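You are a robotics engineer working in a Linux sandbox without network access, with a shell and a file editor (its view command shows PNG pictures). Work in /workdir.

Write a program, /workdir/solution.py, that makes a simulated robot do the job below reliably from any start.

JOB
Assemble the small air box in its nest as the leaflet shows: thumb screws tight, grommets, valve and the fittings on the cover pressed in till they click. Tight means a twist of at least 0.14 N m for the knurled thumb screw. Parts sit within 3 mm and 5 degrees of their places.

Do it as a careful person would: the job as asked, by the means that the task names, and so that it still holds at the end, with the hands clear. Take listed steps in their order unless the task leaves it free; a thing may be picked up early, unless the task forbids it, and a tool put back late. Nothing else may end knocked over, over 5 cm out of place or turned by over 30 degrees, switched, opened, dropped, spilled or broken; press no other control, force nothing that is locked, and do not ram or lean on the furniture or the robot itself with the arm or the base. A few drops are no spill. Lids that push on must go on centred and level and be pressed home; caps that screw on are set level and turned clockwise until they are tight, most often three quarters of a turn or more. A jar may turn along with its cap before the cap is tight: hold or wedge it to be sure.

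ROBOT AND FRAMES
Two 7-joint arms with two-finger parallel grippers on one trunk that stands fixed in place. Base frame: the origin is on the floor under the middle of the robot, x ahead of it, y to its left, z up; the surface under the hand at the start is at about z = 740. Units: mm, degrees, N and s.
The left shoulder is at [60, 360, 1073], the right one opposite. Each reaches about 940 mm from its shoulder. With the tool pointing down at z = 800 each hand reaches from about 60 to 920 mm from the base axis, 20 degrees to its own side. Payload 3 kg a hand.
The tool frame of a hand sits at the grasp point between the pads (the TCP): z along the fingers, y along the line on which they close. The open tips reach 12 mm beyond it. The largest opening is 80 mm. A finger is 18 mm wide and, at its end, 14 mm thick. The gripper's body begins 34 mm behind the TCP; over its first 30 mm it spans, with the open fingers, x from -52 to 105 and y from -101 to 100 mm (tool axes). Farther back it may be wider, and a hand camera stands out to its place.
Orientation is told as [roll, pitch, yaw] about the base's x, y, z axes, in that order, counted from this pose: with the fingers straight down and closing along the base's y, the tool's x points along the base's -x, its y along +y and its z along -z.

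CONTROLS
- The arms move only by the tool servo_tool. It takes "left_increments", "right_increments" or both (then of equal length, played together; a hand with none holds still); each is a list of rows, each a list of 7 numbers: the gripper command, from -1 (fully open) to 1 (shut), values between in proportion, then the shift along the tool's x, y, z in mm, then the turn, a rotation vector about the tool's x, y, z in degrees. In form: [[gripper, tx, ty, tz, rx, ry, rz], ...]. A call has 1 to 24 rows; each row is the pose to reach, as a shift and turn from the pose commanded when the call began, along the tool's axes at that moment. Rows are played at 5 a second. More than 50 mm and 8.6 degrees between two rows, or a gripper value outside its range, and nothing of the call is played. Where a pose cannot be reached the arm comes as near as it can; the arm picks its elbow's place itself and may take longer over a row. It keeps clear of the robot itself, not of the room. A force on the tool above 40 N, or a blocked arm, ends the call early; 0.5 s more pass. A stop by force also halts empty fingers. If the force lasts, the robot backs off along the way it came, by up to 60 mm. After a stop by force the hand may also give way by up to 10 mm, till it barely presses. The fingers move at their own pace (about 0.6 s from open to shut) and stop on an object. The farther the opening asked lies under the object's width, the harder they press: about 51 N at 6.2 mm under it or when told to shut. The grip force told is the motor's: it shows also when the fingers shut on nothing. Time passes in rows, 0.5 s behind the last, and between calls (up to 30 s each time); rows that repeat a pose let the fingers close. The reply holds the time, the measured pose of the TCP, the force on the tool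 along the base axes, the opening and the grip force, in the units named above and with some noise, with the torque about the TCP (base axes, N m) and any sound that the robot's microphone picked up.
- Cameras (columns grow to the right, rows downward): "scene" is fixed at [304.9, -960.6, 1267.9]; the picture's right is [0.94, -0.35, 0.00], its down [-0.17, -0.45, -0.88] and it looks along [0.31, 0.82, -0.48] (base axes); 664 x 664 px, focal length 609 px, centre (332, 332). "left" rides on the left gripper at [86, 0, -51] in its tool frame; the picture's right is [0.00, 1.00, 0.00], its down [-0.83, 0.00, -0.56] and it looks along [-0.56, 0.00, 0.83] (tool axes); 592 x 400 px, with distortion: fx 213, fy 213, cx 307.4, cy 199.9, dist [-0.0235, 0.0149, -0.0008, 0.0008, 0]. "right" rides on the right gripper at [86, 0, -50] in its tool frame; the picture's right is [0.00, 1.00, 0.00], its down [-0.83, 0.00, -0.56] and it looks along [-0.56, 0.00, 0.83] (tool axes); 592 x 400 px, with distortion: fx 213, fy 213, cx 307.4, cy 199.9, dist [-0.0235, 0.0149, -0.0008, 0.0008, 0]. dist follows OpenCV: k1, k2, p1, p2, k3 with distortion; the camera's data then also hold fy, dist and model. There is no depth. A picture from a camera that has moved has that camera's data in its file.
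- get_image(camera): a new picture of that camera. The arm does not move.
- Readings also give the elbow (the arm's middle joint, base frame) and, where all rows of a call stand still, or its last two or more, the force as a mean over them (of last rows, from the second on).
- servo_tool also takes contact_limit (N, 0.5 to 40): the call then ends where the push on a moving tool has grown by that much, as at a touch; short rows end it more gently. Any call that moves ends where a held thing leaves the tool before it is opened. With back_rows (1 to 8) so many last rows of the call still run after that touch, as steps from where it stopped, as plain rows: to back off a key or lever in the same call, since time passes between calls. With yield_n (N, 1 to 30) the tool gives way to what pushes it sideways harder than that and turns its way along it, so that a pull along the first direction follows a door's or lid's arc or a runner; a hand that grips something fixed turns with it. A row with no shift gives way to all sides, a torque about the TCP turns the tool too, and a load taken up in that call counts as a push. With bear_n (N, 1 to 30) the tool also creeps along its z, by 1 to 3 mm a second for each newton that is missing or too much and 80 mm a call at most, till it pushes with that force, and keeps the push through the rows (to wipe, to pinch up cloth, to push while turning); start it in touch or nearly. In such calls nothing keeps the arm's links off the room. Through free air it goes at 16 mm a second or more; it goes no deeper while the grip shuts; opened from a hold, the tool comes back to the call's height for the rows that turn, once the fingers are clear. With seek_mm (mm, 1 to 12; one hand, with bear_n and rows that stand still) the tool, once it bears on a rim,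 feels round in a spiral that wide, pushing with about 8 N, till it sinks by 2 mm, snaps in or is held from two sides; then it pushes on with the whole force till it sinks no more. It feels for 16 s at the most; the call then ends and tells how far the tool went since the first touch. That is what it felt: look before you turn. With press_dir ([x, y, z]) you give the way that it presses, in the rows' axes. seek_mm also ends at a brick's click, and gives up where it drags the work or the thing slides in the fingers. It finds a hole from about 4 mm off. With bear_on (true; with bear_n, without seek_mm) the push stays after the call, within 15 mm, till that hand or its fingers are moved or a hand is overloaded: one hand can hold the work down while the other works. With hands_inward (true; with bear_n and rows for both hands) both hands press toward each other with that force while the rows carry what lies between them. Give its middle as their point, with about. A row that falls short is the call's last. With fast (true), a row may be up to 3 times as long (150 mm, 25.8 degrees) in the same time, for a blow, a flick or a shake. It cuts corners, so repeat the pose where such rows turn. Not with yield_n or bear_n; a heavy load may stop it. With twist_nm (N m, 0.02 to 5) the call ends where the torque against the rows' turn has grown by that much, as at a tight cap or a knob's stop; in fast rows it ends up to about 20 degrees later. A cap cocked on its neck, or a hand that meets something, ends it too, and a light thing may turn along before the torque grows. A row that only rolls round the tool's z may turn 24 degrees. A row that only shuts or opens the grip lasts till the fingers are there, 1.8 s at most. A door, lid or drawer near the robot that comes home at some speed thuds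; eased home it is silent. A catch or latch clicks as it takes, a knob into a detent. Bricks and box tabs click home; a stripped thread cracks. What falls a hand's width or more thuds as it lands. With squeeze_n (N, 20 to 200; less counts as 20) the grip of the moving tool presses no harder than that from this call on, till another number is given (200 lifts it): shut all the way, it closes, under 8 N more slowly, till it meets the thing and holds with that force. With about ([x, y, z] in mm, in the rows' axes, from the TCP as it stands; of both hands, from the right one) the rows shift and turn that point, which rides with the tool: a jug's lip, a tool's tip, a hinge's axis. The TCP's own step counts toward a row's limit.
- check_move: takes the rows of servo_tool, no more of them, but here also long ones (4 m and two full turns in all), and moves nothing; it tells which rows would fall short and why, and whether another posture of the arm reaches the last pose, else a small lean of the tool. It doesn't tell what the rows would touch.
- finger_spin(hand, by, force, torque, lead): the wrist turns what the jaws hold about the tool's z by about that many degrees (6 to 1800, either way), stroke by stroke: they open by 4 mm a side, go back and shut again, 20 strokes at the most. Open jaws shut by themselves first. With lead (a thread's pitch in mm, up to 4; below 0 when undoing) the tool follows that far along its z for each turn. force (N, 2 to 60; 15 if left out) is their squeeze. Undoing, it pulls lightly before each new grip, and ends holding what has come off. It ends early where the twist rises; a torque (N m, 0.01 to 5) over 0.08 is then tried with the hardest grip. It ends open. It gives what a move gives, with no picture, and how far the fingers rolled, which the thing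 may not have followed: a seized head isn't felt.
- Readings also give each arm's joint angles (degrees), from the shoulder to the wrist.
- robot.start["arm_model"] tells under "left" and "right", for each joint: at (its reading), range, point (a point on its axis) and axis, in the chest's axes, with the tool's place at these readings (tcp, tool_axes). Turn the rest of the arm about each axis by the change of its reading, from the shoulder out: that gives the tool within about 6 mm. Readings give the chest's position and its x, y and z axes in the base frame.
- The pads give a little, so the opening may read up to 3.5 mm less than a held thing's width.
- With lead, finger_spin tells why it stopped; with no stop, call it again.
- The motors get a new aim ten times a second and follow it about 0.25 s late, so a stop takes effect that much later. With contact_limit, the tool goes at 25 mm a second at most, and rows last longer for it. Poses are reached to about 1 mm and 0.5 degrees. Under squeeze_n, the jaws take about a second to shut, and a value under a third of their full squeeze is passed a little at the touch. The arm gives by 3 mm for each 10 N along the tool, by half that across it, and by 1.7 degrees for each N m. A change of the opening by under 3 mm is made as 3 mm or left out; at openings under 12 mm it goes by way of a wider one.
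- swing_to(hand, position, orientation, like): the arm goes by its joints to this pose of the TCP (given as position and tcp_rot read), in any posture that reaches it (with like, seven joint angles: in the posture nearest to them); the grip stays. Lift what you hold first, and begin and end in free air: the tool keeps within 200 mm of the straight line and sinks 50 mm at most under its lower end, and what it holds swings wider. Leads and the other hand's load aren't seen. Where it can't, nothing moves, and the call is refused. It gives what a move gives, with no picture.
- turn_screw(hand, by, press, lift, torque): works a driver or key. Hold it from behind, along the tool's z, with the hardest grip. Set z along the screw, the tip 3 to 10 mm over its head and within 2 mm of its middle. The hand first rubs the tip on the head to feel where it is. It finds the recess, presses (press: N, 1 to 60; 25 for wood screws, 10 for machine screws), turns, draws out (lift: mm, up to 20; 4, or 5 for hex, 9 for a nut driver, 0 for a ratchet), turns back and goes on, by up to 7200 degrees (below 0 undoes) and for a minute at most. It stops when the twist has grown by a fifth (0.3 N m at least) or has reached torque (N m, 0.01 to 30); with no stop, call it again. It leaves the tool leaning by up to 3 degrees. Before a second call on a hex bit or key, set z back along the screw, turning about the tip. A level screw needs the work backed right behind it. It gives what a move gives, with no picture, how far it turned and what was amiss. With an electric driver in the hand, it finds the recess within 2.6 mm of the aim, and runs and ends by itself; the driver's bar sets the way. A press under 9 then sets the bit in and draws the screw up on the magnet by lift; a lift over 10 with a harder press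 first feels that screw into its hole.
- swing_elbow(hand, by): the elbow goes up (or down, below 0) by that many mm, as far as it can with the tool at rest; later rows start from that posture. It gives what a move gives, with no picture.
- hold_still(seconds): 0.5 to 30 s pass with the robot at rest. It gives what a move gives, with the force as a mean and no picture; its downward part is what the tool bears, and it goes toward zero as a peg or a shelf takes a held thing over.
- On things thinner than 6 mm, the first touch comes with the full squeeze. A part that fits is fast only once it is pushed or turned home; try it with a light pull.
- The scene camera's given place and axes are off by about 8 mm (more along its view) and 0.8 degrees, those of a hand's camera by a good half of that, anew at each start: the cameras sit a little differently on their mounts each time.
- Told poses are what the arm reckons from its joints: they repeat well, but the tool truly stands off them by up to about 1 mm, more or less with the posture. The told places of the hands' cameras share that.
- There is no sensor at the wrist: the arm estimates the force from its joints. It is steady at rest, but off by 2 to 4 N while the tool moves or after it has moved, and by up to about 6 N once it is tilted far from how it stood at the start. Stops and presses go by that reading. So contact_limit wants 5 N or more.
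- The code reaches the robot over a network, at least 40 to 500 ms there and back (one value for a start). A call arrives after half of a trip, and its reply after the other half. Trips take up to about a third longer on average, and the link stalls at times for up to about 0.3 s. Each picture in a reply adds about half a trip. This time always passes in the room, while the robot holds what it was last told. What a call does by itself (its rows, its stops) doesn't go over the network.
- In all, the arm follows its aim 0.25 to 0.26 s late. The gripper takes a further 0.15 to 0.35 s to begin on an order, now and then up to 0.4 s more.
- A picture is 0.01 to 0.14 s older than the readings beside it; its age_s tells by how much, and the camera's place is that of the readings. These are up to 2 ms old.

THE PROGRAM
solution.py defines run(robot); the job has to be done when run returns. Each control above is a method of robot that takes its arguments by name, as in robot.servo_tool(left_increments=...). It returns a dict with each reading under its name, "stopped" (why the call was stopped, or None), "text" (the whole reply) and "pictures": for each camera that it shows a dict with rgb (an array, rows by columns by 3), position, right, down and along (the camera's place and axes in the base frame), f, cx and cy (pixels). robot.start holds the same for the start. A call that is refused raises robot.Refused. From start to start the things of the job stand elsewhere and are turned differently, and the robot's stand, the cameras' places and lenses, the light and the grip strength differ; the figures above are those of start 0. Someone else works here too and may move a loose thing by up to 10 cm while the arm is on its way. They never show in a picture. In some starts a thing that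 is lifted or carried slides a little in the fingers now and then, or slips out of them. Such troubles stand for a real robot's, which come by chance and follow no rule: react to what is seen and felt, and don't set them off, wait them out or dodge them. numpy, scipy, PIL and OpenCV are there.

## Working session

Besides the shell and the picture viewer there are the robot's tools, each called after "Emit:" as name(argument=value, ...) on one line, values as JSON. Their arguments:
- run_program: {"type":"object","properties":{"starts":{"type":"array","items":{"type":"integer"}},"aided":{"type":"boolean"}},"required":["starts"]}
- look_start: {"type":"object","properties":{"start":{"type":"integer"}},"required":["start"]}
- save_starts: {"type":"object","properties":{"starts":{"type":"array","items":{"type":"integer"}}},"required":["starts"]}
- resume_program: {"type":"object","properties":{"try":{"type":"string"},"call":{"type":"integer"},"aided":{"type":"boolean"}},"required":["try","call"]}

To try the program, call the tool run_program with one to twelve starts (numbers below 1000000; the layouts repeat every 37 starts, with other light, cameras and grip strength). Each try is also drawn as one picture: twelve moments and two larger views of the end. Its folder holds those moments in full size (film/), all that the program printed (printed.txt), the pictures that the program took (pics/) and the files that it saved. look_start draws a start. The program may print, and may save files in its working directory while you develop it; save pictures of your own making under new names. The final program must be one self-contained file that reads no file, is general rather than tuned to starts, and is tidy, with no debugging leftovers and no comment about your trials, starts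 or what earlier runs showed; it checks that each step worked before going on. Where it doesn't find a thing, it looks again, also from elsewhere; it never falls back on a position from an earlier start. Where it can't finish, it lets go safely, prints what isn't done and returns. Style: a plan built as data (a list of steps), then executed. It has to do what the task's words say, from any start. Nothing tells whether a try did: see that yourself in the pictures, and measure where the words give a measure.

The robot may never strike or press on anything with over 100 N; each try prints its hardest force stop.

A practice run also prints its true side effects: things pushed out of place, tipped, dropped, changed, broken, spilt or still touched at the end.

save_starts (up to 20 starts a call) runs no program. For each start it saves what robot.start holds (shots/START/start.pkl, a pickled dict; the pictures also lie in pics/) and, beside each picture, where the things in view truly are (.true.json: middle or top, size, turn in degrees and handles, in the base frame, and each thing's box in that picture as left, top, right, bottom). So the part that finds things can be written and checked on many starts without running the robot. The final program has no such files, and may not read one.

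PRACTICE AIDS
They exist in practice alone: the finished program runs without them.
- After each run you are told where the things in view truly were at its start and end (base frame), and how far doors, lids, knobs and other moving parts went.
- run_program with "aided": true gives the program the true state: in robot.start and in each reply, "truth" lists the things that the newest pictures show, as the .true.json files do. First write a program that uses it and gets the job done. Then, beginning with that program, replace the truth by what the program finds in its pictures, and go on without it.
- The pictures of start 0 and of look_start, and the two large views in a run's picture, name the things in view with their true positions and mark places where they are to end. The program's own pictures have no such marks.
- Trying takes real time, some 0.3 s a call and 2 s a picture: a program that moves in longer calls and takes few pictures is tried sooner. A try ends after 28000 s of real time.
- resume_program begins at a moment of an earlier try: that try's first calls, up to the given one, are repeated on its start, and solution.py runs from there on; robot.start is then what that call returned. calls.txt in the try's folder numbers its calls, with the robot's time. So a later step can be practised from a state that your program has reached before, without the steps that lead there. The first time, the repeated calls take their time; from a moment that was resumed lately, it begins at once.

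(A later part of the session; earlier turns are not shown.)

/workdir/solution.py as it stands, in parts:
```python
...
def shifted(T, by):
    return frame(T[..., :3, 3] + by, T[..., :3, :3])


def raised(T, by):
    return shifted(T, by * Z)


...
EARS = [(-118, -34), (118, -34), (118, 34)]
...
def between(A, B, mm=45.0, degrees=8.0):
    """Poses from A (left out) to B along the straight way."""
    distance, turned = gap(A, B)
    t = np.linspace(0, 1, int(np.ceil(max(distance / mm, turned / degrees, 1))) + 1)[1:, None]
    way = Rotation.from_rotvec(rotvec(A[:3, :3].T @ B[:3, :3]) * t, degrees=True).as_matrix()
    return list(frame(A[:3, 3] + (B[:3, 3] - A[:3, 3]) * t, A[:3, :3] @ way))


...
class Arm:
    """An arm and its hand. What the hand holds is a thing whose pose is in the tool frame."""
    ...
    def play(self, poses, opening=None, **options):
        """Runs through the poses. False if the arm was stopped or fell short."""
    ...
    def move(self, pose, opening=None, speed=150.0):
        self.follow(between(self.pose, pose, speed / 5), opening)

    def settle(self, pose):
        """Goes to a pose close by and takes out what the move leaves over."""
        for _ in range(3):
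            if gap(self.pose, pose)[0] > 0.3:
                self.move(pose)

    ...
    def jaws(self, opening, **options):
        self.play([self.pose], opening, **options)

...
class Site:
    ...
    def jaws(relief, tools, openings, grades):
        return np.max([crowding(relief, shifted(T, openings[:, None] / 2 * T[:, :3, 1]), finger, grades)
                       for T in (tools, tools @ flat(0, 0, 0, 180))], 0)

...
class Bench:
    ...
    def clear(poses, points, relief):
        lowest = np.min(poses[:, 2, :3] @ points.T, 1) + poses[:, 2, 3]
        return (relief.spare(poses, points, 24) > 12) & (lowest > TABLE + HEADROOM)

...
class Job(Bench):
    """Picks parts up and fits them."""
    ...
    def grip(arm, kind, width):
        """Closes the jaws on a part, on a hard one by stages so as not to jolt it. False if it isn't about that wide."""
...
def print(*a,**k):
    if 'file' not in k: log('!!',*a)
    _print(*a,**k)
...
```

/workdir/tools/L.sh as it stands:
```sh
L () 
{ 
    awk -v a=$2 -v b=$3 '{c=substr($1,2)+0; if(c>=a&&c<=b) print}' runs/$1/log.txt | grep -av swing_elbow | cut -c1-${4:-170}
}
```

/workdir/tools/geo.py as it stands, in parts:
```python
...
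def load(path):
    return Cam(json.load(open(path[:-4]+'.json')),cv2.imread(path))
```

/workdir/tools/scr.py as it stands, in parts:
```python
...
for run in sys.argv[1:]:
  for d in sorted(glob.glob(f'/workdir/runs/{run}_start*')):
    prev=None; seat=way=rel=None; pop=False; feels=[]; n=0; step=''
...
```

```bash
cd /workdir && sed -i "s#glob.glob(f'/workdir/runs/{run}_start\*')#[p[:-8] for p in glob.glob(f'/workdir/runs/{run}_start*/log.txt')]#" tools/scr.py && python3 tools/scr.py 042 043 044 045 046 047 048 052 054
```

```text
052 151  749        0 lug[1 1] coveroff [-0.4 -0. ] 0.4 rel [-0.5  1.3] z67.7 t0.3 L d8y-45-d8y150 gf44.3 feels -0.1 0.3 co 611,100,832 ho 
052 151  820        0 lug[-1 -1] coveroff [-0.8  0.4] 0.9 rel [0.8 0.4] z67.7 t0.4 L u15y-180-u15y-150 gf41.7 feels -0.7 0.4 co 611,99,832 ho 
052 151  943 jolt  29 lug[ 1 -1] coveroff [0.5 0.2] 0.6 rel [-1.3 -0.8] z66.3 t0.4 R u30y98-d45y105 gf40.9 feels -0.6 6.7 6.7 0.1 co 610,99,832 ho 610,100
052 151 1043        0 lug[-1  1] coveroff [-0.4  0.3] 0.5 rel [-1.3 -0.6] z67.8 t0.7 L u38y17-d37y-60 gf40.1 feels -0.4 0.4 co 610,100,832 ho 
052 154  955        0 lug[1 1] coveroff [ 0.3 -0.9] 0.9 rel [-0.7  1.2] z65.7 t0.1 L d0y-45-d0y60 gf33.1 feels 0.4 -0.3 co 560,51,832 ho 
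052 154 1026 jolt  58 lug[-1 -1] coveroff [-0.4 -0.2] 0.4 rel [0.3 0.4] z67.2 t0.3 L d3y-165-d8y-165 gf34.0 feels -0.4 -0.0 co 560,50,832 ho 560,49
052 154 1123        0 lug[ 1 -1] coveroff [-0.2 -0.3] 0.3 rel [ 0.8 -1.8] z67.1 t0.3 L d22y-88-u68y-150 gf33.6 feels 0.1 5.7 5.9 0.2 co 560,51,832 ho 
052 154 1230        0 lug[-1  1] coveroff [-0.4  0.6] 0.7 rel [-0.2 -0.2] z66.3 t0.2 R u37y-33-d38y120 gf34.4 feels 0.5 -0.3 co 560,50,832 ho 560,50
052 155 2653 jolt   5 lug[1 1] coveroff [-0.3 -0. ] 0.3 rel [0.3 0.1] z66.3 t1.0 R u30y-60-d45y150 gf33.5 feels 0.8 7.0 7.0 -0.4 co 560,-50,832 ho 560,-50
052 155 2728        0 lug[-1 -1] coveroff [0.4 0.2] 0.5 rel [-0.5 -0.5] z67.1 t1.3 R d17r15y47-u83y150 gf32.6 feels -0.3 0.2 co 561,-50,832 ho 560,-51
052 155 2843        0 lug[ 1 -1] coveroff [-0.6  0.2] 0.6 rel [0.3 0. ] z67.4 t0.4 R u45y120-d45y105 gf33.0 feels 0.8 0.5 co 560,-49,832 ho 560,-50
052 156  870        0 lug[1 1] coveroff [-0.3 -0.4] 0.5 rel [0.1 0.9] z66.0 t1.7 L d0y-45-d0y180 gf37.7 feels 0.1 -0.7 co 560,100,832 ho 
052 156  934        0 lug[-1 -1] coveroff [-0.3 -0.1] 0.3 rel [0.1 0.5] z67.6 t0.3 R u36y-119-d30y150 gf39.4 feels 0.2 0.4 co 560,100,832 ho 
052 156 1012        0 lug[ 1 -1] coveroff [ 0.1 -0.3] 0.3 rel [ 1.8 -0.4] z66.3 t1.8 R u37y-64-d37y90 gf38.9 feels -0.3 -0.0 co 559,99,832 ho 
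052 156 1085        0 lug[-1  1] coveroff [ 0.1 -0.6] 0.7 rel [-0.4  1.2] z66.5 t0.6 L u45y5-d30y-120 gf38.0 feels 0.5 -0.4 co 560,100,832 ho 
052 157 1071 POP   31 lug[1 1] coveroff [-0.1 -0.1] 0.1 rel [0.3 0.6] z67.1 t0.6 R d0y45-d0y-0 gf34.5 feels 0.3 0.2 co 561,-50,832 ho 
052 157 1640        0 lug[-1 -1] coveroff [-0.1  0.5] 0.6 rel [0.1 0.2] z67.1 t0.6 L d0y-45-d0y-30 gf37.3 feels -0.9 0.0 co 560,-50,832 ho 
052 157 1717        0 lug[ 1 -1] coveroff [-0.   0.5] 0.5 rel [-0.8  0. ] z67.0 t1.3 R u15y-84-d60y75 gf35.0 feels -0.4 0.2 co 560,-50,832 ho 
052 157 1838        0 lug[-1  1] coveroff [-0.2 -0.4] 0.4 rel [0.5 0.7] z66.5 t0.7 L u37y-30-d38y-135 gf37.0 feels -0.2 7.4 7.5 -0.1 co 560,-50,832 ho 
054 158  838        2 lug[1 1] coveroff [-0.9 -0.3] 0.9 rel [1.3 0.9] z67.2 t0.3 L d0y45-d0y-90 gf47.2 feels 0.9 -0.1 co 561,51,832 ho 560,50
054 159  800        0 lug[1 1] coveroff [-0.9 -0.1] 0.9 rel [1.5 0.7] z67.0 t1.6 R u8y165-u8y15 gf36.7 feels 0.2 0.4 co 610,-1,832 ho 
054 159  879        0 lug[-1 -1] coveroff [ 1.4 -0.8] 1.6 rel [-0.7 -0.1] z65.8 t0.4 R u9r9y-70-d15y-165 gf37.9 feels 0.1 -1.1 co 610,0,832 ho 
054 159  963 POP   37 lug[ 1 -1] coveroff [-0.3 -0.2] 0.3 rel [ 0.  -0.2] z66.5 t0.2 R u45y-126-d45y105 gf37.4 feels -0.3 0.0 co 611,0,832 ho 
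054 160  849        3 lug[1 1] coveroff [-1.2  0.1] 1.2 rel [0.4 0.8] z68.0 t0.4 R d5y30-d0y-45 gf33.3 feels -0.1 -0.4 co 560,99,832 ho 560,99
054 160  937 POP   25 lug[-1 -1] coveroff [-0.  -0.2] 0.2 rel [-2.   0.2] z65.9 t1.5 L u0y-5-d75y-75 gf31.2 feels -0.1 0.5 co 559,100,832 ho 
054 160 1302        0 lug[ 1 -1] coveroff [-0.1  0.2] 0.2 rel [ 1.3 -1.4] z68.5 t0.3 R d26r14y55-u53y-75 gf34.3 feels 0.2 2.2 co 560,100,832 ho 
054 160 1452        0 lug[ 1 -1] coveroff [-0.1 -0.1] 0.2 rel [2.  0.4] z66.9 t3.8 L u37y86-d38y150 gf34.0 feels 0.2 0.0 co 560,100,832 ho 560,100
054 160 1763        0 lug[-1  1] coveroff [0.2 0.7] 0.7 rel [ 0.2 -0.4] z67.9 t0.7 L u37y-54-d38y-135 gf33.2 feels -0.3 0.5 co 561,100,832 ho 
054 161 2301        1 lug[1 1] coveroff [-0.6 -0.1] 0.6 rel [0.3 0.4] z63.9 t1.9 L d0y-45-d0y-15 gf35.9 feels -0.2 -0.4 co 561,100,832 ho 
054 161 2413        1 lug[-1 -1] coveroff [ 1.9 -1.5] 2.4 rel [-0.4 -0.5] z67.4 t0.4 L d0y-30-d0y0 gf46.7 feels -0.4 0.1 co 560,101,832 ho 560,100
054 161 2480        0 lug[ 1 -1] coveroff [-0.6 -0.2] 0.6 rel [ 0.3 -0.4] z67.4 t0.9 L d7y30-d7y-120 gf47.0 feels -0.2 -0.0 co 559,100,832 ho 560,100
054 162 1643        0 lug[1 1] coveroff [ 0.4 -0.3] 0.5 rel [0.1 1.1] z66.5 t0.1 R d0y-0-d0y0 gf40.0 feels 0.2 -0.5 co 560,-50,832 ho 
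054 162 1716        0 lug[-1 -1] coveroff [-0.5  0.7] 0.8 rel [0.  1.6] z67.6 t0.8 L d7y-165-d8y-105 gf39.3 feels 0.2 -0.1 co 560,-51,832 ho 560,-51
054 162 1837 POP   25 lug[ 1 -1] coveroff [-0.2  0. ] 0.2 rel [-0.1  0. ] z66.6 t0.9 R u17r15y-7-d82y75 gf43.0 feels -0.4 0.1 co 559,-49,832 ho 560,-50
054 164 1079        0 lug[1 1] coveroff [-0.6 -0.1] 0.6 rel [-1.1  0.4] z69.0 t0.4 L d15y22-u60y60 gf39.6 feels 0.6 1.7 co 610,100,832 ho 
054 164 1150        0 lug[1 1] coveroff [-0.6  0.4] 0.8 rel [-0.3  0.1] z67.2 t0.4 R u13r13y61-u60y-105 gf39.4 feels 0.1 0.3 co 610,99,832 ho 610,99
054 164 2145        0 lug[ 1 -1] coveroff [0. 0.] 0.0 rel [ 0.6 -1. ] z65.7 t0.7 R d0y123-d75y90 gf40.0 feels 0.5 -0.2 co 609,100,832 ho 610,100
054 165  858 POP   30 lug[1 1] coveroff [0.4 0.6] 0.8 rel [ 0.3 -0.4] z67.7 t0.5 L d0y-30-d0y-15 gf31.2 feels -0.1 0.4 co 559,101,832 ho 560,100
054 165  967        0 lug[-1 -1] coveroff [ 0.4 -0.3] 0.5 rel [0.  0.5] z67.6 t0.5 L d0y-45-d0y-105 gf30.0 feels 0.3 -0.1 co 560,99,832 ho 560,99
054 165 1050 jolt  48 lug[ 1 -1] coveroff [ 0.1 -0.2] 0.3 rel [-0.4 -0.6] z66.9 t2.9 L u37y-42-d38y150 gf31.8 feels 0.2 0.3 co 560,100,832 ho 560,100
054 165 1140 jolt  30 lug[-1  1] coveroff [-0.1 -0. ] 0.1 rel [-0.4  0.1] z67.4 t0.4 L u26r14y-16-d52y-105 gf30.2 feels -0.1 0.1 co 560,99,832 ho 560,99
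054 166 1011        0 lug[1 1] coveroff [ 0.  -0.2] 0.2 rel [0.4 0.3] z66.7 t0.6 R d0y-45-d0y-15 gf36.2 feels -0.2 0.0 co 560,-50,832 ho 560,-50
054 166 1088 jolt  75 lug[-1 -1] coveroff [-0.8  0.5] 0.9 rel [ 0.3 -0.1] z67.3 t0.5 L u38y37-d38y-135 gf33.6 feels -0.4 0.1 co 560,-50,832 ho 560,-50
054 166 1171 jolt  93 lug[ 1 -1] coveroff [-0.6 -0.6] 0.9 rel [-1.1 -0.4] z66.3 t1.6 R u21r15y-54-d75y90 gf35.3 feels 0.5 7.6 7.8 0.0 co 559,-51,832 ho 560,-50
054 166 1261 jolt  76 lug[-1  1] coveroff [ 0.4 -0. ] 0.4 rel [ 1.7 -0.3] z66.7 t1.0 L u7y-65-d83y-90 gf35.0 feels 0.4 0.4 co 560,-51,832 ho 560,-51
054 167 1107        0 lug[1 1] coveroff [ 0.1 -0.4] 0.5 rel [0.  1.3] z65.5 t0.3 R u0y-165-d0y-60 gf32.6 feels 0.2 -0.8 co 560,-51,832 ho 
054 167 1168        0 lug[-1 -1] coveroff [-0.1 -0.3] 0.3 rel [-1.   0.5] z66.3 t0.3 R d8y45-d8y165 gf35.1 feels 0.2 0.2 co 559,-50,832 ho 560,-51
054 167 1247        0 lug[ 1 -1] coveroff [-0.1 -1.1] 1.1 rel [0.8 0. ] z67.8 t0.8 R d0y30-d0y-0 gf32.6 feels -0.1 0.3 co 559,-50,832 ho 560,-50
054 167 1395        0 lug[-1  1] coveroff [ 0.2 -0.3] 0.4 rel [0.  0.1] z67.5 t0.7 L u37y69-d37y-150 gf35.4 feels 0.0 0.0 co 560,-50,832 ho 560,-50
```

```bash
cd /workdir && ls runs | tr '\n' ' '; ls exp; for d in runs/02[6-9]*; do echo $d; ls $d | tr '\n' ' '; done; cat runs/029*/printed.txt | head -70 | cut -c1-250
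```

```text
003_start6 004_start0 005_start0 006_start0 006_start37 007_start0 008_start0 009_start0 010_start0 011_start0 012_start0 013_start0 014_start0 015_start0 016_start0 017_start0 018_start0 018_start1 018_start2 018_start3 019_start10 019_start11 019_start12 019_start13 019_start14 019_start15 019_start4 019_start5 019_start6 019_start7 019_start8 019_start9 020_start16 020_start17 020_start18 020_start19 020_start20 020_start21 020_start22 020_start23 020_start24 020_start25 020_start26 021_start27 021_start28 021_start29 021_start30 021_start31 021_start32 021_start33 021_start34 021_start35 021_start36 022_start0 023_start0 024_start1 024_start2 025_start0 025_start1 025_start5 026_start0 026_start1 026_start16 026_start3 026_start31 026_start5 026_start7 026_start9 027_start0 027_start1 027_start16 027_start3 027_start31 027_start5 027_start7 027_start9 028_start0 029_start0 030_start1 031_start1 032_start105 032_start110 032_start74 032_start77 032_start79 032_start81 032_start83 032_start90 033_start77 034_start77 035_start77 036_start77 037_start105 038_start105 039_start105 040_start105 041_start0 042_start113 042_start115 042_start117 042_start119 042_start121 042_start122 042_start123 042_start124 043_start123 044_start123 045_start123 046_start123 047_start123 048_start123 049_start123 050_start123 051_start124 052_start148 052_start149 052_start150 052_start151 052_start152 052_start153 052_start154 052_start155 052_start156 052_start157 053_start800026 053_start800027 053_start800028 053_start800029 053_start800031 053_start900004 053_start900021 053_start900027 053_start900030 053_start900035 054_start158 054_start159 054_start160 054_start161 054_start162 054_start163 054_start164 054_start165 054_start166 054_start167 base.py
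debug.py
e1.py
e2.py
e50.py
head.py
pop.py
survey.py
x.py
runs/026_start0
calls.txt film.png log.txt looks.pkl printed.txt solution.py runs/026_start1
calls.txt film.png log.txt looks.pkl printed.txt solution.py runs/026_start16
calls.txt film.png log.txt looks.pkl printed.txt solution.py runs/026_start3
calls.txt film.png log.txt looks.pkl printed.txt solution.py runs/026_start31
calls.txt film.png log.txt looks.pkl printed.txt solution.py runs/026_start5
calls.txt film.png log.txt looks.pkl printed.txt solution.py runs/026_start7
calls.txt film.png log.txt looks.pkl printed.txt solution.py runs/026_start9
calls.txt film.png log.txt looks.pkl printed.txt solution.py runs/027_start0
calls.txt film.png log.txt looks.pkl printed.txt solution.py state0.pkl state1.pkl state10.pkl state11.pkl state12.pkl state2.pkl state3.pkl state4.pkl state5.pkl state6.pkl state7.pkl state8.pkl state9.pkl runs/027_start1
calls.txt film.png log.txt looks.pkl printed.txt solution.py state0.pkl state1.pkl state10.pkl state11.pkl state12.pkl state13.pkl state14.pkl state15.pkl state16.pkl state17.pkl state18.pkl state19.pkl state2.pkl state20.pkl state21.pkl state22.pkl state23.pkl state24.pkl state3.pkl state4.pkl state5.pkl state6.pkl state7.pkl state8.pkl state9.pkl runs/027_start16
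calls.txt film.png log.txt looks.pkl printed.txt solution.py state0.pkl state1.pkl state2.pkl state3.pkl state4.pkl state5.pkl runs/027_start3
calls.txt film.png log.txt looks.pkl printed.txt solution.py state0.pkl state1.pkl state2.pkl state3.pkl state4.pkl state5.pkl state6.pkl state7.pkl state8.pkl runs/027_start31
calls.txt film.png log.txt looks.pkl printed.txt solution.py state0.pkl state1.pkl state2.pkl runs/027_start5
calls.txt film.png log.txt looks.pkl printed.txt solution.py state0.pkl state1.pkl state2.pkl runs/027_start7
calls.txt film.png log.txt looks.pkl printed.txt solution.py state0.pkl state1.pkl state2.pkl runs/027_start9
calls.txt film.png log.txt looks.pkl printed.txt solution.py state0.pkl state1.pkl state2.pkl state3.pkl state4.pkl state5.pkl state6.pkl runs/028_start0
calls.txt film.png printed.txt solution.py runs/029_start0
calls.txt film.png printed.txt solution.py 848 [ 687.1 -117.1  848.9] [ 0.5 -1.6  1.8] None  co610,-49,832 bu576,-168,771 bu645,-168,771 bu576,68,771 gr576,-168,766 gr576,68,766 gr644,-168,766 sc688,-118,828
open [ 687.1 -117.1  848.8] [ 0.5 -1.5  2.2] None  co610,-49,832 bu576,-168,771 bu645,-168,771 bu576,68,771 gr576,-168,766 gr576,68,766 gr644,-168,766 sc687,-120,824
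spin [ 685.6 -119.5  845.1] [0.3 0.  0.9] None  co610,-50,832 bu575,-168,771 bu644,-169,771 bu576,67,771 gr576,-168,766 gr577,68,766 gr644,-169,766 sc687,-121,823
```

```bash
cd /workdir && cat runs/028_start0/printed.txt | cut -c1-260 | head -60; cat exp/pop.py | head -70; cat exp/e50.py | head -80
```

```text
start [ 687.  -117.5  870.7] [ 0.2 -0.9  1.4] None  [('baff', 610.0, -32.0, 762.0), ('grid', 610.0, -50.0, 778.0), ('elem', 610.0, -50.0, 802.0), ('cove', 610.0, -49.0, 832.0), ('bush', 576.0, -168.0, 771.0), ('bush', 645.0, -168.0, 771.0), ('bush', 576.0, 68.
852 [ 686.8 -117.5  851.7] [ 0.  -1.2  2.2] None  [('baff', 610.0, -32.0, 762.0), ('grid', 610.0, -50.0, 778.0), ('elem', 610.0, -50.0, 802.0), ('cove', 610.0, -49.0, 832.0), ('bush', 576.0, -168.0, 771.0), ('bush', 645.0, -168.0, 771.0), ('bush', 576.0, 68.0,
849 [ 687.  -117.7  849.5] [-0.1  0.   1.8] None  [('baff', 610.0, -32.0, 762.0), ('grid', 610.0, -50.0, 778.0), ('elem', 610.0, -50.0, 802.0), ('cove', 610.0, -49.0, 832.0), ('bush', 576.0, -168.0, 771.0), ('bush', 645.0, -168.0, 771.0), ('bush', 576.0, 68.0,
847 [ 686.8 -117.4  846.9] [-0.3 -1.1  1.8] None  [('baff', 610.0, -32.0, 762.0), ('grid', 610.0, -50.0, 778.0), ('elem', 610.0, -50.0, 802.0), ('cove', 610.0, -49.0, 832.0), ('bush', 576.0, -168.0, 771.0), ('bush', 645.0, -168.0, 771.0), ('bush', 576.0, 68.0,
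846 [ 686.6 -118.6  845.1] [-3.7 -3.   1.3] pop  [('baff', 610.0, -31.0, 762.0), ('grid', 610.0, -48.0, 779.0), ('elem', 610.0, -50.0, 802.0), ('cove', 610.0, -50.0, 832.0), ('bush', 645.0, -167.0, 771.0), ('bush', 574.0, 70.0, 769.0), ('grom', 575.0, 68.0, 76
845.2 [ 686.7 -118.6  845.1] [-5.3 -5.7  0.8] None  [('baff', 610.0, -32.0, 762.0), ('grid', 610.0, -48.0, 779.0), ('elem', 610.0, -50.0, 802.0), ('cove', 610.0, -50.0, 832.0), ('bush', 645.0, -167.0, 771.0), ('bush', 575.0, 68.0, 771.0), ('grom', 575.0, 68.0,
844.6 [ 686.9 -118.6  845. ] [-6.8 -7.7  3.1] None  [('baff', 610.0, -32.0, 762.0), ('grid', 610.0, -48.0, 779.0), ('elem', 610.0, -50.0, 802.0), ('cove', 611.0, -50.0, 832.0), ('bush', 645.0, -167.0, 771.0), ('bush', 575.0, 68.0, 771.0), ('grom', 575.0, 68.0,
open [ 686.7 -118.8  845. ] [0.  0.1 1.3] None  [('baff', 610.0, -32.0, 762.0), ('grid', 610.0, -49.0, 778.0), ('elem', 610.0, -50.0, 802.0), ('cove', 610.0, -50.0, 832.0), ('bush', 645.0, -167.0, 771.0), ('bush', 575.0, 68.0, 771.0), ('grom', 575.0, 68.0, 766
still [ 686.7 -118.8  844.9] [0.  0.1 1.3] None  [('baff', 610.0, -32.0, 762.0), ('grid', 610.0, -49.0, 778.0), ('elem', 610.0, -50.0, 802.0), ('cove', 610.0, -50.0, 832.0), ('bush', 645.0, -167.0, 771.0), ('bush', 575.0, 68.0, 771.0), ('grom', 575.0, 68.0, 76
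spin [ 686.8 -119.   844.8] [-0.1 -0.8  1.4] None  [('baff', 609.0, -32.0, 762.0), ('grid', 610.0, -48.0, 778.0), ('elem', 610.0, -50.0, 802.0), ('cove', 610.0, -50.0, 832.0), ('bush', 644.0, -167.0, 771.0), ('bush', 575.0, 68.0, 771.0), ('grom', 575.0, 68.0, 
spin [ 686.2 -118.8  844.2] [-0.2 -1.1  2.7] None  [('baff', 610.0, -32.0, 762.0), ('grid', 610.0, -49.0, 778.0), ('elem', 610.0, -50.0, 802.0), ('cove', 611.0, -51.0, 832.0), ('bush', 644.0, -168.0, 771.0), ('bush', 576.0, 68.0, 771.0), ('grom', 577.0, 67.0, 

import pickle
np.set_printoptions(precision=1,suppress=True,linewidth=200)
def run(robot):
    d=pickle.load(open('/workdir/runs/027_start0/state11.pkl','rb'))
    robot.start={**d['start'],**robot.start}
    R=Arm(robot,'right'); R.asked=0
    def show(tag):
        r=R.reply; h=r.get('heard'); s=r.get('stopped')
        p=robot.get_image(camera='right'); t=p.get('truth') or []
        t=t['things'] if isinstance(t,dict) else t
        print(tag,R.pose[:3,3],np.array(r['right_force']),h,(s or '')[:60],' '.join(x['name'].split()[-1][:2]+'%d,%d,%d'%tuple(x['centre']) for x in t if abs(x['centre'][0]-610)<90 and abs(x['centre'][1]+50)<140 and x['centre'][2]>758 and x['name'].split()[-1][:2] in 'sc co bu gr'))
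    top=R.pose
    R.play(between(R.pose,raised(top,848.5-top[2,3]),2.2),contact_limit=6); show('848')
    R.jaws(35); show('open')
    R.move(raised(top,846-top[2,3]))
    R.read(robot.finger_spin(hand='right',by=400,force=15,torque=0.18,lead=0.8)); show('spin')

def run(robot):
    L,R=begin(robot,'042_start123'); L.asked=0.76*15.5
    S=Seis(robot); top=L.pose
    def rep(tag,A=L):
        r=A.reply; out(tag,'t%.0f'%r['t'],np.round(np.array(r['left_position'])-top[:3,3],1),r['left_force'],'R',r['right_position'],r['right_force'],r.get('heard') or '',(r.get('stopped') or '')[:150],S()[:12],where(S,'valve','housing'))
    L.move(raised(top,25)); rep('up')
    H=frame((560,6,815),turn(Z,90)@turn(Y,-28)@DOWN)
    R.follow(R.chain.sweep(R.pose,raised(H,90)),0); R.move(raised(H,8)); R.feel(raised(H,-6)); rep('touch',R)
    R.bear(20,6,bear_on=True); rep('bear_on',R); out(R.reply['text'])
    for k in range(3):
        L.feel(raised(top,1)); rep('feel air')
        L.move(raised(top,25)); rep('  up')
    L.feel(raised(top,1)); rep('feel air'); 
    L.feel(raised(top,-7)); rep('feel in'); out(L.reply['text'])
    L.move(raised(top,25)); rep('  up')
    # position hold
    R.move(raised(R.pose,10)); R.feel(raised(H,-6)); rep('touch',R)
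    R.bear(6); rep('bear6',R)
    Rm=R.pose[:3,:3]; d=Rm@np.diag([.15,.15,.3])@Rm.T@np.array([0,0,-15.]); out(d)
    T=shifted(R.pose,d); R.play(between(R.pose,T,1)+[T]*3); rep('pos',R)
    for k in range(2):
        L.feel(raised(top,1)); rep('feel air')
        L.move(raised(top,25)); rep('  up')
    for dd in [(0,0),(1,0),(-1,0),(0,1.5)]:
        L.move(shifted(top,(*dd,1))); rep(' hover')
        L.feel(shifted(top,(*dd,-7))); rep(f'feel in {dd}')
    L.bear(20,3,seek_mm=3); rep('seek')
    L.move(raised(L.pose,10)); rep('  up')
```

```bash
cd /workdir && . tools/L.sh; L 054_start165 1325 1530 190
```

```text
[1325 2546s]     grip True w16.1/15.7 gf31.2
[1327 2547s]     load [-0.4  0.1  0.1] [ 0.2  2.4 -0.1] s0.47 w16.1 gf31.5
[1327 2547s]   insert
[1331 2556s]     load [-0.2 -0.2  0.2] [-0.2  1.3  0.1] s0.46 w16.1 gf32.2
[1331 2556s]     sighted cover [0.2 0.  0.9] -0.1 s0.50 n1
[1335 2562s]     feel -0.8 z861.2 xy[-0.3 -0.3] 
[1339 2567s]     feel 5.3 z857.3 xy[-0.3 -0.1] touch
[1340 2568s]     bear(18, 4) d[ 0.8  1.3 -1.8] z855.5 F[-8.2 -6.4 15.6]
[1342 2571s]   released at [-48.4  28.6  92. ] tilt 0.3
[1343 2571s]       truth insert bu z771y44 gr 766 sc 483,31,819t0 484,171,819t0 637,30,819t0 638,170,819t0 co 561,100,832 ho 560,100
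[1344 2571s]       truth  bu z771y44 gr 766 sc 483,31,819t0 484,171,819t0 637,30,819t0 638,170,819t0 co 561,100,832 ho 560,100
[1345 2572s] STEP 39 press bung try 1 cpu 206
[1345 2572s]   stance left d0y-60
[1349 2582s]     feel 9.8 z865.9 xy[-0.   0.6] touch
[1350 2582s]      heard snap
[1350 2585s]     bear(30, 8) d[ 0.7  1.1 -5.9] z860.0 F[-8.7  6.2 29.9]
[1352 2586s]       truth  bu z771y44 gr 766 sc 483,30,819t0 484,170,819t0 637,30,819t0 638,170,819t0 co 561,100,832 ho 560,100
[1353 2587s] STEP 40 fit_part elbow try 1 cpu 207
[1368 2611s]   measured elbow[ 596.2 -110.4  748.3] t90 s0.61 local [209.6  36.2   8.3] moved 0.6 0 (was s0.60)
[1368 2611s]   way R w30/44 u7y-79-u15y90 t90 (1.0/1.1) > L w34/48 d30y180-u60y0 t0H (0.5/3.1)
[1376 2639s]     feel 0.3 z757.1 xy[-0.3  0.1] 
[1378 2640s]      stopped: stopped in row 1 (right hand): the held thing left the tool; the commanded pose is now the measured one
[1379 2642s]     grip True w30.2/30.5 gf30.4
[1381 2644s]     load [-0.3 -0.7 -0.2] [-1.3  3.1  0.1] s0.65 w30.2 gf30.7
[1381 2644s]   set_down
[1385 2654s]     feel 1.9 z757.2 xy[0.2 0.1] touch
[1387 2656s]   released at [ 201.8 -215.1    9.3] tilt 90.2
[1400 2679s]   measured elbow[ 360.3 -112.4  748.6] t90 s0.46 local [ 211.6 -199.7    8.6] moved 1.8 1 (was s0.65)
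[1400 2679s]   way L w34/48 d30y-176-u60y0 t0H (2.0/4.6)
[1408 2690s]     feel -0.3 z759.3 xy[0.4 0.2] 
[1411 2694s]     grip True w32.9/33.7 gf29.1
[1413 2695s]     load [-0.   0.4 -0.1] [ 1.3  0.6 -0.9] s0.41 w32.9 gf28.9
[1413 2695s]   insert
[1416 2702s]     load [ 0.3 -0.3  0.2] [-0.2 -1.  -0.5] s0.54 w32.9 gf28.9
[1416 2702s]     sighted cover [0.1 0.3 0.2] -0.2 s0.67 n1
[1420 2707s]     feel 0.2 z863.1 xy[0.1 0.1] 
[1421 2709s]     feel 4.1 z857.0 xy[0.3 0.4] touch
[1422 2709s]      heard snap
[1422 2710s]     bear(18, 4) d[ 0.3  0.  -1.3] z855.7 F[ 3.1  0.  16.1]
[1423 2710s]      stopped: stopped in row 4 (left hand): it sank and bears again, or is held from two sides; the commanded pose is now the measured one
[1423 2715s]     bear(18, 4){'seek_mm': 3} d[-0.4  0.2 -0.1] z855.6 F[ 1.1 -1.3  2.3]
[1426 2717s]     load [ 2.6  0.6 -1. ] [-1.6  4.5  0.6] s0.53 w33.1 gf29.6
[1426 2717s]     sighted cover FAILED
[1430 2721s]     load [0.  0.5 0.3] [-1.2  1.6  0.9] s0.56 w33.1 gf30.0
[1430 2721s]     sighted cover FAILED
[1434 2724s]     load [ 0.1 -0.2  0.5] [-1.1  2.9  0.4] s0.54 w32.9 gf29.4
[1434 2724s]     sighted cover FAILED
[1436 2727s]     feel 9.7 z871.8 xy[0.1 0.5] touch
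[1440 2731s]     feel 19.8 z871.9 xy[ 0.4 -0.4] touch
[1441 2732s]     bear(18, 4) d[-2.1 -0.2 -1.6] z870.3 F[-0.5  1.1 11.9]
[1442 2732s]      stopped: stopped in row 4 (left hand): the held thing left the tool; the commanded pose is now the measured one
[1442 2741s]     bear(18, 4){'seek_mm': 3} d[ 6.7 -8.4  7.8] z878.1 F[ 6.1 -9.2  9.5]
[1443 2742s] !! fit part (elbow): the elbow has slipped from the hand
[1446 2745s]   look over [390. 690.   9. 309.]
[1463 2769s]   stock(8 views): elbow[536.7 160.7 854. ] t0 s0.42 | missing []
[1464 2769s]       truth  bu z785y45 z773y74 z771y122 gr 781 769 767 sc 482,165,833t3 485,25,826t3 636,169,828t3 639,29,821t3 co 561,96,839 ho 559,99
[1464 2769s] STEP 40 fit_part elbow try 2 cpu 232
[1470 2786s]   measured elbow[536.9 160.9 855.2] t0 s0.44 local [-61.7 -23.1 115.2] moved 1.3 0 (was s0.42)
[1478 2798s]   measured elbow[536.8 160.9 855.2] t0 s0.45 local [-61.7 -23.2 115.2] moved 1.2 0 (was s0.42)
[1478 2798s]   way L w34/48 u60y-1-d30y-90 t90 (1.7/1.9)
[1485 2816s]     feel 0.3 z866.8 xy[ 0.7 -0.1] 
[1487 2817s]      stopped: stopped in row 1 (left hand): the held thing left the tool; the commanded pose is now the measured one
[1488 2819s]     grip True w33.2/33.7 gf30.2
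[1490 2821s]     load [ 0.2 -0.9  1.8] [-1.8  5.9  1.4] s0.47 w33.6 gf31.4
[1490 2821s]   set_down
[1491 2821s]      heard pop, pop
[1491 2821s]      stopped: stopped in row 8 (left hand): the force on the tool passed its limit at 46 N (the readings are from after the stop); the commanded pose is now the measured one
[1491 2824s] !! fit part (elbow): the elbow has slipped from the hand
[1492 2824s]      heard pop
[1494 2826s]   look over [420. 720. 114. 414.]
[1510 2851s]   stock(8 views): | missing ['elbow']
[1511 2851s]       truth  bu z746y-142 z779y13 gr 774 sc 547,83,826t4 630,196,830t4 co 527,184,845 ho 
[1511 2851s] STEP 2 press grommet try 1 cpu 245
[1511 2851s]   stance left d0y-90
[1515 2863s]   inspected bush[525.9 217.9 768.4] t0 s0.00 [-118.7  -34.1   15.9]
[1526 2879s] !! press (grommet): row 1 steps farther than a row can; nothing moved
[1528 2880s]       truth  bu z746y-142 gr  sc 598,157,851t16 co  ho 
[1528 2880s] STEP 2 press grommet try 2 cpu 246
[1528 2880s]   stance left False
[1529 2880s]       truth  bu z746y-142 gr  sc 598,157,851t16 co  ho 
[1529 2880s] STEP 4 press grommet try 1 cpu 246
[1529 2880s]   stance right d0y90
```

```bash
cd /workdir && ls runs/054_start165/film runs/054_start165 | head -60; sed -n 1,5p runs/054_start165/calls.txt | cut -c1-400
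```

```text
runs/054_start165:
calls.txt
film
film.png
log.txt
looks.pkl
pics
printed.txt
solution.py
state1.pkl
state10.pkl
state11.pkl
state12.pkl
state13.pkl
state14.pkl
state15.pkl
state16.pkl
state17.pkl
state18.pkl
state19.pkl
state2.pkl
state20.pkl
state21.pkl
state22.pkl
state23.pkl
state24.pkl
state25.pkl
state26.pkl
state27.pkl
state28.pkl
state29.pkl
state3.pkl
state30.pkl
state31.pkl
state32.pkl
state33.pkl
state34.pkl
state35.pkl
state36.pkl
state37.pkl
state38.pkl
state39.pkl
state4.pkl
state40.pkl
state5.pkl
state6.pkl
state7.pkl
state8.pkl
state9.pkl

runs/054_start165/film:
00_0s.png
01_759s.png
02_1568s.png
03_1926s.png
04_2155s.png
05_2571s.png
06_2856s.png
07_3148s.png
08_3467s.png
1 2.2 s servo_tool
2 4.2 s servo_tool
3 4.3 s get_image
4 5.8 s servo_tool
5 5.9 s get_image
```

```bash
cd /workdir && show(){ grep -a "truth" runs/$1/log.txt | awk -v c=$2 '{n=substr($1,2)+0; if(n<c) p=$0; else if(!d){print p; print $0; d=1}}' | sed 's/  */ /g' | cut -c1-150; echo; }; for a in "052_start151 943" "052_start154 553" "052_start154 608" "052_start154 1026" "052_start155 2653" "052_start155 2666" "052_start156 624" "052_start157 1071" "052_start157 2039" "052_start149 697" "054_start158 855" "054_start160 937" "054_start165 490" "054_start165 858" "054_start165 1050" "054_start165 1070" "054_start165 1140" "054_start166 527" "054_start166 589" "054_start166 1088" "054_start166 1171" "054_start166 1261" "054_start167 1494" "054_start161 2320"; do echo $a; show $a; done
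```

```text
052_start151 943
[840 1637s] truth bu z771y76 z771y-61 gr 766 766 sc 533,170,822t0 687,30,822t0 co 610,100,832 ho 610,100
[943 1833s] truth insert bu z771y76 z771y47 gr 766 766 sc 533,30,824t0 533,170,822t0 687,30,822t0 co 610,99,832 ho 610,100

052_start154 553
[516 769s] truth bu z771y135 z771y137 gr 766 766 sc 673,33,765t5 co ho 
[553 822s] truth insert bu z771y128 z771y-174 gr 766 766 sc 673,33,765t5 co ho 

052_start154 608
[562 834s] truth bu z771y128 gr 766 766 sc co ho 
[608 911s] truth bu z771y129 z771y-173 gr 766 766 766 sc 673,33,765t5 co ho 

052_start154 1026
[976 1519s] truth bu z771y128 z771y-48 gr 766 766 sc 637,-21,822t0 673,33,765t5 co 560,50,832 ho 560,49
[1026 1587s] truth insert bu z771y128 z771y-174 gr 766 766 sc 483,120,824t0 637,-21,822t0 co 560,50,832 ho 560,49

052_start155 2653
[2590 4055s] truth bu z771y74 z771y-135 z771y176 gr 766 766 766 sc co 561,-50,832 ho 560,-51
[2653 4141s] truth insert bu z771y-130 z771y-140 gr 766 766 766 sc 637,-120,824t0 co 560,-50,832 ho 560,-50

052_start155 2666
[2654 4141s] truth bu z771y-130 z771y-140 gr 766 766 766 sc 637,-120,824t0 co 560,-50,832 ho 560,-50
[2666 4156s] truth grip bu z771y56 z771y-130 z771y-140 gr 766 766 766 sc 637,-120,824t0 co 561,-50,832 ho 560,-50

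052_start156 624
[465 732s] truth bu z771y80 z771y-146 z771y16 gr 766 766 766 sc co ho 
[624 1017s] truth insert bu z771y-157 z771y81 z771y17 gr 766 766 766 sc co ho 

052_start157 1071
[1032 1516s] truth bu z771y74 z771y-7 z771y149 gr 766 766 766 sc co 560,-50,832 ho 
[1071 1567s] truth insert bu z771y45 z771y24 z746y65 gr 766 766 749 sc 637,-120,824t0 co 561,-50,832 ho 

052_start157 2039
[1982 3441s] truth bu z771y33 z771y-52 z771y-61 gr 766 766 766 sc 482,-120,819t0 483,20,819t0 636,-120,819t0 637,20,819t0 co 560,-50,832 ho 
[2039 3538s] truth insert bu z771y1 gr 766 sc 482,-121,819t0 483,19,819t0 636,-121,819t0 637,19,819t0 co 560,-50,832 ho 560,-51

052_start149 697
[662 991s] truth bu z771y166 z771y17 z771y-171 gr 766 766 766 sc 673,-72,765t6 co ho 
[697 1049s] truth insert bu z771y-31 z766y72 z771y-152 gr 766 766 sc 673,-72,765t6 co 560,-51,832 ho 

054_start158 855
[839 1313s] truth bu z771y-68 z771y140 z771y44 gr 766 766 766 sc 637,-20,824t0 co 561,51,832 ho 560,50
[855 1336s] truth grip bu z771y177 z771y76 gr 766 766 sc 637,-20,824t0 co 561,51,832 ho 560,50

054_start160 937
[871 1500s] truth bu z771y106 z771y-14 gr 766 766 sc 637,29,822t0 co 560,100,832 ho 560,100
[937 1608s] truth insert bu z771y-170 z771y11 z771y1 gr 766 766 766 sc 483,170,824t0 637,30,822t0 co 559,100,832 ho 

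054_start165 490
[459 759s] truth bu z771y-93 z771y92 gr 766 766 sc co ho 
[490 806s] truth insert bu z771y24 z771y-94 gr 766 766 sc co ho 560,100

054_start165 858
[808 1282s] truth bu z771y-94 z771y91 gr 766 766 sc co 561,99,832 ho 560,99
[858 1354s] truth insert bu z771y178 z771y121 z771y94 gr 766 766 766 sc 637,30,824t0 co 559,101,832 ho 560,100

054_start165 1050
[989 1646s] truth bu z771y121 gr 766 sc 483,170,822t0 637,30,822t0 co 560,100,832 ho 560,100
[1050 1737s] truth insert bu z771y43 z771y73 gr 766 766 sc 483,30,824t0 483,170,822t0 637,31,822t0 co 560,100,832 ho 560,100

054_start165 1070
[1051 1737s] truth bu z771y43 z771y73 gr 766 766 sc 483,30,824t0 483,170,822t0 637,31,822t0 co 560,100,832 ho 560,100
[1070 1764s] truth grip bu z771y74 gr 766 sc 483,29,824t0 483,169,822t0 637,30,822t0 co 560,99,832 ho 560,100

054_start165 1140
[1075 1826s] truth bu z771y74 gr 766 sc 483,29,822t0 483,169,822t0 637,30,822t0 co 560,99,832 ho 560,99
[1140 1926s] truth insert bu z771y44 gr 766 sc 483,29,822t0 483,169,822t0 637,30,822t0 637,170,824t0 co 560,99,832 ho 560,99

054_start166 527
[490 815s] truth bu z771y111 z771y-41 gr 766 766 sc co ho 560,-50
[527 874s] truth insert bu z746y-118 z771y-49 gr 766 766 sc co ho 

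054_start166 589
[536 886s] truth bu z746y-118 z771y-49 gr 766 766 sc co ho 
[589 969s] truth bu z746y-118 z771y20 z771y-48 gr 766 766 766 sc co ho 

054_start166 1088
[1031 1728s] truth bu z771y-150 z771y-56 gr 766 766 sc 637,-121,822t0 co 560,-50,832 ho 560,-51
[1088 1811s] truth insert bu z771y19 z771y-56 gr 766 766 766 sc 483,20,824t0 637,-121,822t0 co 560,-50,832 ho 560,-50

054_start166 1171
[1103 1884s] truth bu z771y20 z771y-56 gr 766 766 766 sc 483,20,822t0 636,-120,822t0 co 559,-50,832 ho 
[1171 1979s] truth insert bu z771y-149 gr 766 766 sc 483,-120,824t0 637,-120,822t0 co 559,-51,832 ho 560,-50

054_start166 1261
[1192 2053s] truth bu z771y-149 z771y-56 gr 766 766 766 sc 483,-121,822t0 483,19,822t0 637,-120,822t0 co 560,-51,832 ho 
[1261 2157s] truth insert bu z771y20 gr 766 sc 483,-121,822t0 483,19,822t0 637,-120,822t0 637,20,824t0 co 560,-51,832 ho 560,-51

054_start167 1494
[1492 2721s] truth grip bu z771y177 z771y29 gr 766 766 766 sc 483,-121,822t0 483,19,819t0 637,-121,819t0 637,19,822t0 co 560,-50,832 ho 560,-51
[1494 2783s] truth spin bu z771y100 z771y20 gr 766 766 sc 483,-120,820t0 483,20,819t0 637,-120,819t0 637,20,822t0 co 561,-50,832 ho 560,-50

054_start161 2320
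[2318 4192s] truth grip bu z771y59 z771y-29 z771y-28 gr 766 766 766 sc 637,31,824t0 co 561,100,832 ho 
[2320 4206s] truth spin bu z772y133 z772y-123 z771y-35 gr 767 767 766 sc 637,29,824t0 co 560,99,832 ho 
```

```bash
cd /workdir && cat exp/head.py
```

```text
import pickle,sys
np.set_printoptions(precision=1,suppress=True,linewidth=200)
def begin(robot,run):
    import glob
    d=pickle.load(open(sorted(glob.glob(f'/workdir/runs/{run}/state*.pkl'))[0],'rb')); robot.start={**d['start'],**robot.start}
    arms=[Arm(robot,s,set()) for s in ('left','right')]
    for a,m in zip(arms,d['mounts']): a.rig.mount,a.rig.offset=m
    return arms
OUT=open('out.txt','w')
def out(*a): print(*a,file=OUT,flush=True)
def show(arm,tag):
    r=arm.reply; s=arm.side; out(tag,'t%.1f'%r['t'],r[s+'_position'],'F',r[s+'_force'],'w',r[s+'_gripper_width'],r[s+'_finger_force'],r.get('heard') or '',(r.get('stopped') or '')[:60])
def truth(robot,names=('grommet','housing','cover','filter','bush','sleeve'),cam='scene'):
    p=robot.get_image(camera=cam); t=p.get('truth') or []; t=t['things'] if isinstance(t,dict) else t
    out('   ',p.get('heard') or '',*[f"{x['name'].split()[-1][:4]}{[round(v) for v in x['centre']]}t{x.get('tilt')}".replace(' ','') for x in t if any(n in x['name'] for n in names)])
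    return t
def seis(robot,tag='',cam='scene',names=('grommet','housing','cover','bush','screw')):
    p=robot.get_image(camera=cam); t=p.get('truth') or []; t=t['things'] if isinstance(t,dict) else t
    h=[w for w in ('pop','snap','thud','click') if w in str(p.get('heard'))+p.get('text','')[:0]]
    out('   ',tag,*h,*[f"{x['name'].split()[-1][:2]}{x['centre'][0]:.0f},{x['centre'][1]:.0f},{x['centre'][2]:.0f}t{x.get('tilt')}y{x['yaw']:.0f}" for x in t if any(n in x['name'] for n in names) and ('screw' not in x['name'] or x['centre'][2]>790)])
    return p
def things(p,name): 
    t=p['truth']; t=t['things'] if isinstance(t,dict) else t
    return [x for x in t if name in x['name']]
class Seis:
    def __init__(s,robot): s.r=robot; s.b=None; s()
    def __call__(s):
        p=s.r.get_image(camera='scene'); b=[(np.array(x['centre']),x['yaw']) for x in things(p,'bush')]; old,s.b=s.b,b; s.p=p
        d=[] if old is None else [abs((y-min(old,key=lambda o:np.linalg.norm(o[0]-c))[1]+180)%360-180) if abs(c[2]-771)<2 else -1 for c,y in b]
        f=lambda n:' '.join(f"{x['centre'][0]:.0f},{x['centre'][1]:.0f},{x['centre'][2]:.0f}t{x.get('tilt')}" for x in things(p,n) if x['centre'][2]>770)
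        return f"[{' '.join('%.0f'%v for v in d)}] sc {f('screw')} co {f('cover')} ho {f('housing')}"
def where(S,*names): return ' '.join(n[:2]+' '+' '.join("%.0f,%.0f,%.0ft%s"%(*x['centre'],x.get('tilt')) for x in things(S.p,n)) for n in names)
def go(A,T,**k): return A.play(between(A.pose,T,12)+[T],**k)
```

```bash
cd /workdir && cat > exp/head2.py <<'E'

import pickle,sys,glob
np.set_printoptions(precision=1,suppress=True,linewidth=200)
OUT=open('out.txt','w')
def out(*a): print(*a,file=OUT,flush=True)
def begin(robot,run):
    d=pickle.load(open(sorted(glob.glob(f'/workdir/runs/{run}/state*.pkl'))[0],'rb')); robot.start={**d['start'],**robot.start}
    arms=[Arm(robot,s,set()) for s in ('left','right')]
    for a,m in zip(arms,d['mounts']): a.rig.mount,a.rig.offset=m
    return arms
SOUND=[]
_read=Arm.read
def read(arm,r):
    _read(arm,r); arm.force=np.array(r[arm.side+'_force'])
    if r.get('heard'): SOUND.append(str(r['heard']))
Arm.read=read
class Seis:
    """bush yaws keyed by ear"""
    def __init__(s,robot,H): s.r=robot; s.H=np.array(H); s.y={}; s.n=0; s()
    def __call__(s,cam='scene'):
        p=s.r.get_image(camera=cam); t=p['truth']; t=t['things'] if isinstance(t,dict) else t; s.t=t; d=['?']*3; s.jolt=0
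        if p.get('heard'): SOUND.append(str(p['heard']))
        for x in t:
            if 'bush' in x['name']:
                for k,(a,b) in enumerate(EARS):
                    if np.linalg.norm(np.array(x['centre'])-(s.H[0]+b,s.H[1]-a,771))<5:
                        c=abs((x['yaw']-s.y.get(k,x['yaw'])+180)%360-180); d[k]='%.0f'%c; s.y[k]=x['yaw']; s.jolt=max(s.jolt,c)
        h=' '.join(SOUND); SOUND.clear(); s.pop='pop' in h; s.n+=s.jolt>3 or s.pop
        return f"[{' '.join(d)}]"+(' JOLT' if s.jolt>3 else '')+(' '+h if h else '')
    def where(s,*names): return ' '.join(n[:2]+' '+' '.join("%.0f,%.0f,%.0ft%sy%.0f"%(*x['centre'],x.get('tilt'),x['yaw']) for x in s.t if n in x['name'] and x['centre'][2]>760 and np.linalg.norm(x['centre'][:2]-s.H)<135) for n in names)
E
cat > exp/j1.py <<'E'
def run(robot):
    A,R=begin(robot,'054_start165'); A.asked=0; S=Seis(robot,(560,100)); top=A.pose; rng=np.random.default_rng(0)
    out('start',top[:3,3],A.force,S.where('screw','cover','housing'))
    for k in range(14):
        A.jaws(35); out(k,'rel',(A.pose-top)[:3,3],S(),S.where('screw','cover','housing','grommet'))
        A.move(raised(top,-5)); Job.grip(A,'screw',21.3); out('   grip',A.opening,A.force,S())
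        A.play(between(A.pose,raised(top,3),3)+[raised(top,3)]); out('   lift',A.force,S(),S.where('screw','cover','housing'))
        A.settle(shifted(top,(*rng.normal(0,0.3,2),-1)))
        if S.n>5: break
E
mkx(){ cat src/[1-7]*.py exp/head2.py $1 > solution.py; python3 -c "import solution"; }; mkx exp/j1.py; declare -f mkx > tools/mkx.sh
```

```text
(no output)
```

Emit:
resume_program(try="054_start165", call=855, aided=true)

```text
start 165: the program ran to its end; ended at 1497 s after 167 calls; force stops 0; side effects: ab grommet on the floor; ab screw is still touched; picture: runs/055_start165/film.png
truly, at the start (base frame, mm): water baffle middle [697.0, -132.0, 753.0], turned 0.0 degrees; support grid middle [775.0, 429.0, 744.0], turned 3.0 degrees; small filter element middle [441.0, 437.0, 758.0], turned 126.0 degrees; small air box cover middle [439.0, -253.0, 769.0], turned -166.0 degrees; brass bush middle [547.0, 276.0, 752.0], turned -63.0 degrees; brass bush middle [867.0, -189.0, 752.0], turned 30.0 degrees; brass bush middle [496.0, -83.0, 752.0], turned 158.0 degrees; flow straightener middle [786.0, -343.0, 753.0], turned 6.0 degrees; mounting grommet middle [672.0, 423.0, 749.0], turned -46.0 degrees; mounting grommet middle [494.0, 273.0, 749.0], turned -73.0 degrees; mounting grommet middle [823.0, -147.0, 749.0], turned -60.0 degrees; knurled thumb screw middle [657.0, 269.0, 748.0], turned 128.0 degrees; knurled thumb screw middle [748.0, 124.0, 765.0], turned -90.0 degrees; knurled thumb screw middle [748.0, 76.0, 765.0], turned -90.0 degrees; knurled thumb screw middle [658.0, 328.0, 748.0], turned 92.0 degrees; drain valve middle [720.0, 356.0, 749.0], turned 14.0 degrees
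truly, at the end (base frame, mm): small air box cover middle [559.0, 99.0, 832.0], turned -90.0 degrees; brass bush middle [530.0, -158.0, 746.0], turned 98.0 degrees; brass bush middle [593.0, -18.0, 771.0], turned -143.0 degrees; brass bush middle [527.0, 218.0, 772.0], turned 82.0 degrees; flow straightener middle [786.0, -343.0, 753.0], turned 6.0 degrees; mounting grommet middle [527.0, 218.0, 768.0], turned -144.0 degrees; mounting grommet middle [593.0, -19.0, 766.0], turned 100.0 degrees; knurled thumb screw middle [657.0, 269.0, 748.0], turned 128.0 degrees; knurled thumb screw middle [637.0, 29.0, 824.0], turned 135.0 degrees; knurled thumb screw middle [748.0, 76.0, 765.0], turned -90.0 degrees; knurled thumb screw middle [658.0, 328.0, 748.0], turned 92.0 degrees; blanking bung middle [700.0, -332.0, 750.0], turned 153.0 degrees; air temperature sensor middle [736.0, -98.0, 755.0], turned -90.0 degrees; breather elbow middle [597.0, -110.0, 748.0], turned -80.0 degrees; outlet dust cap middle [725.0, -250.0, 767.0], turned -92.0 degrees; small air box housing middle [560.0, 99.0, 776.0], turned -90.0 degrees
```

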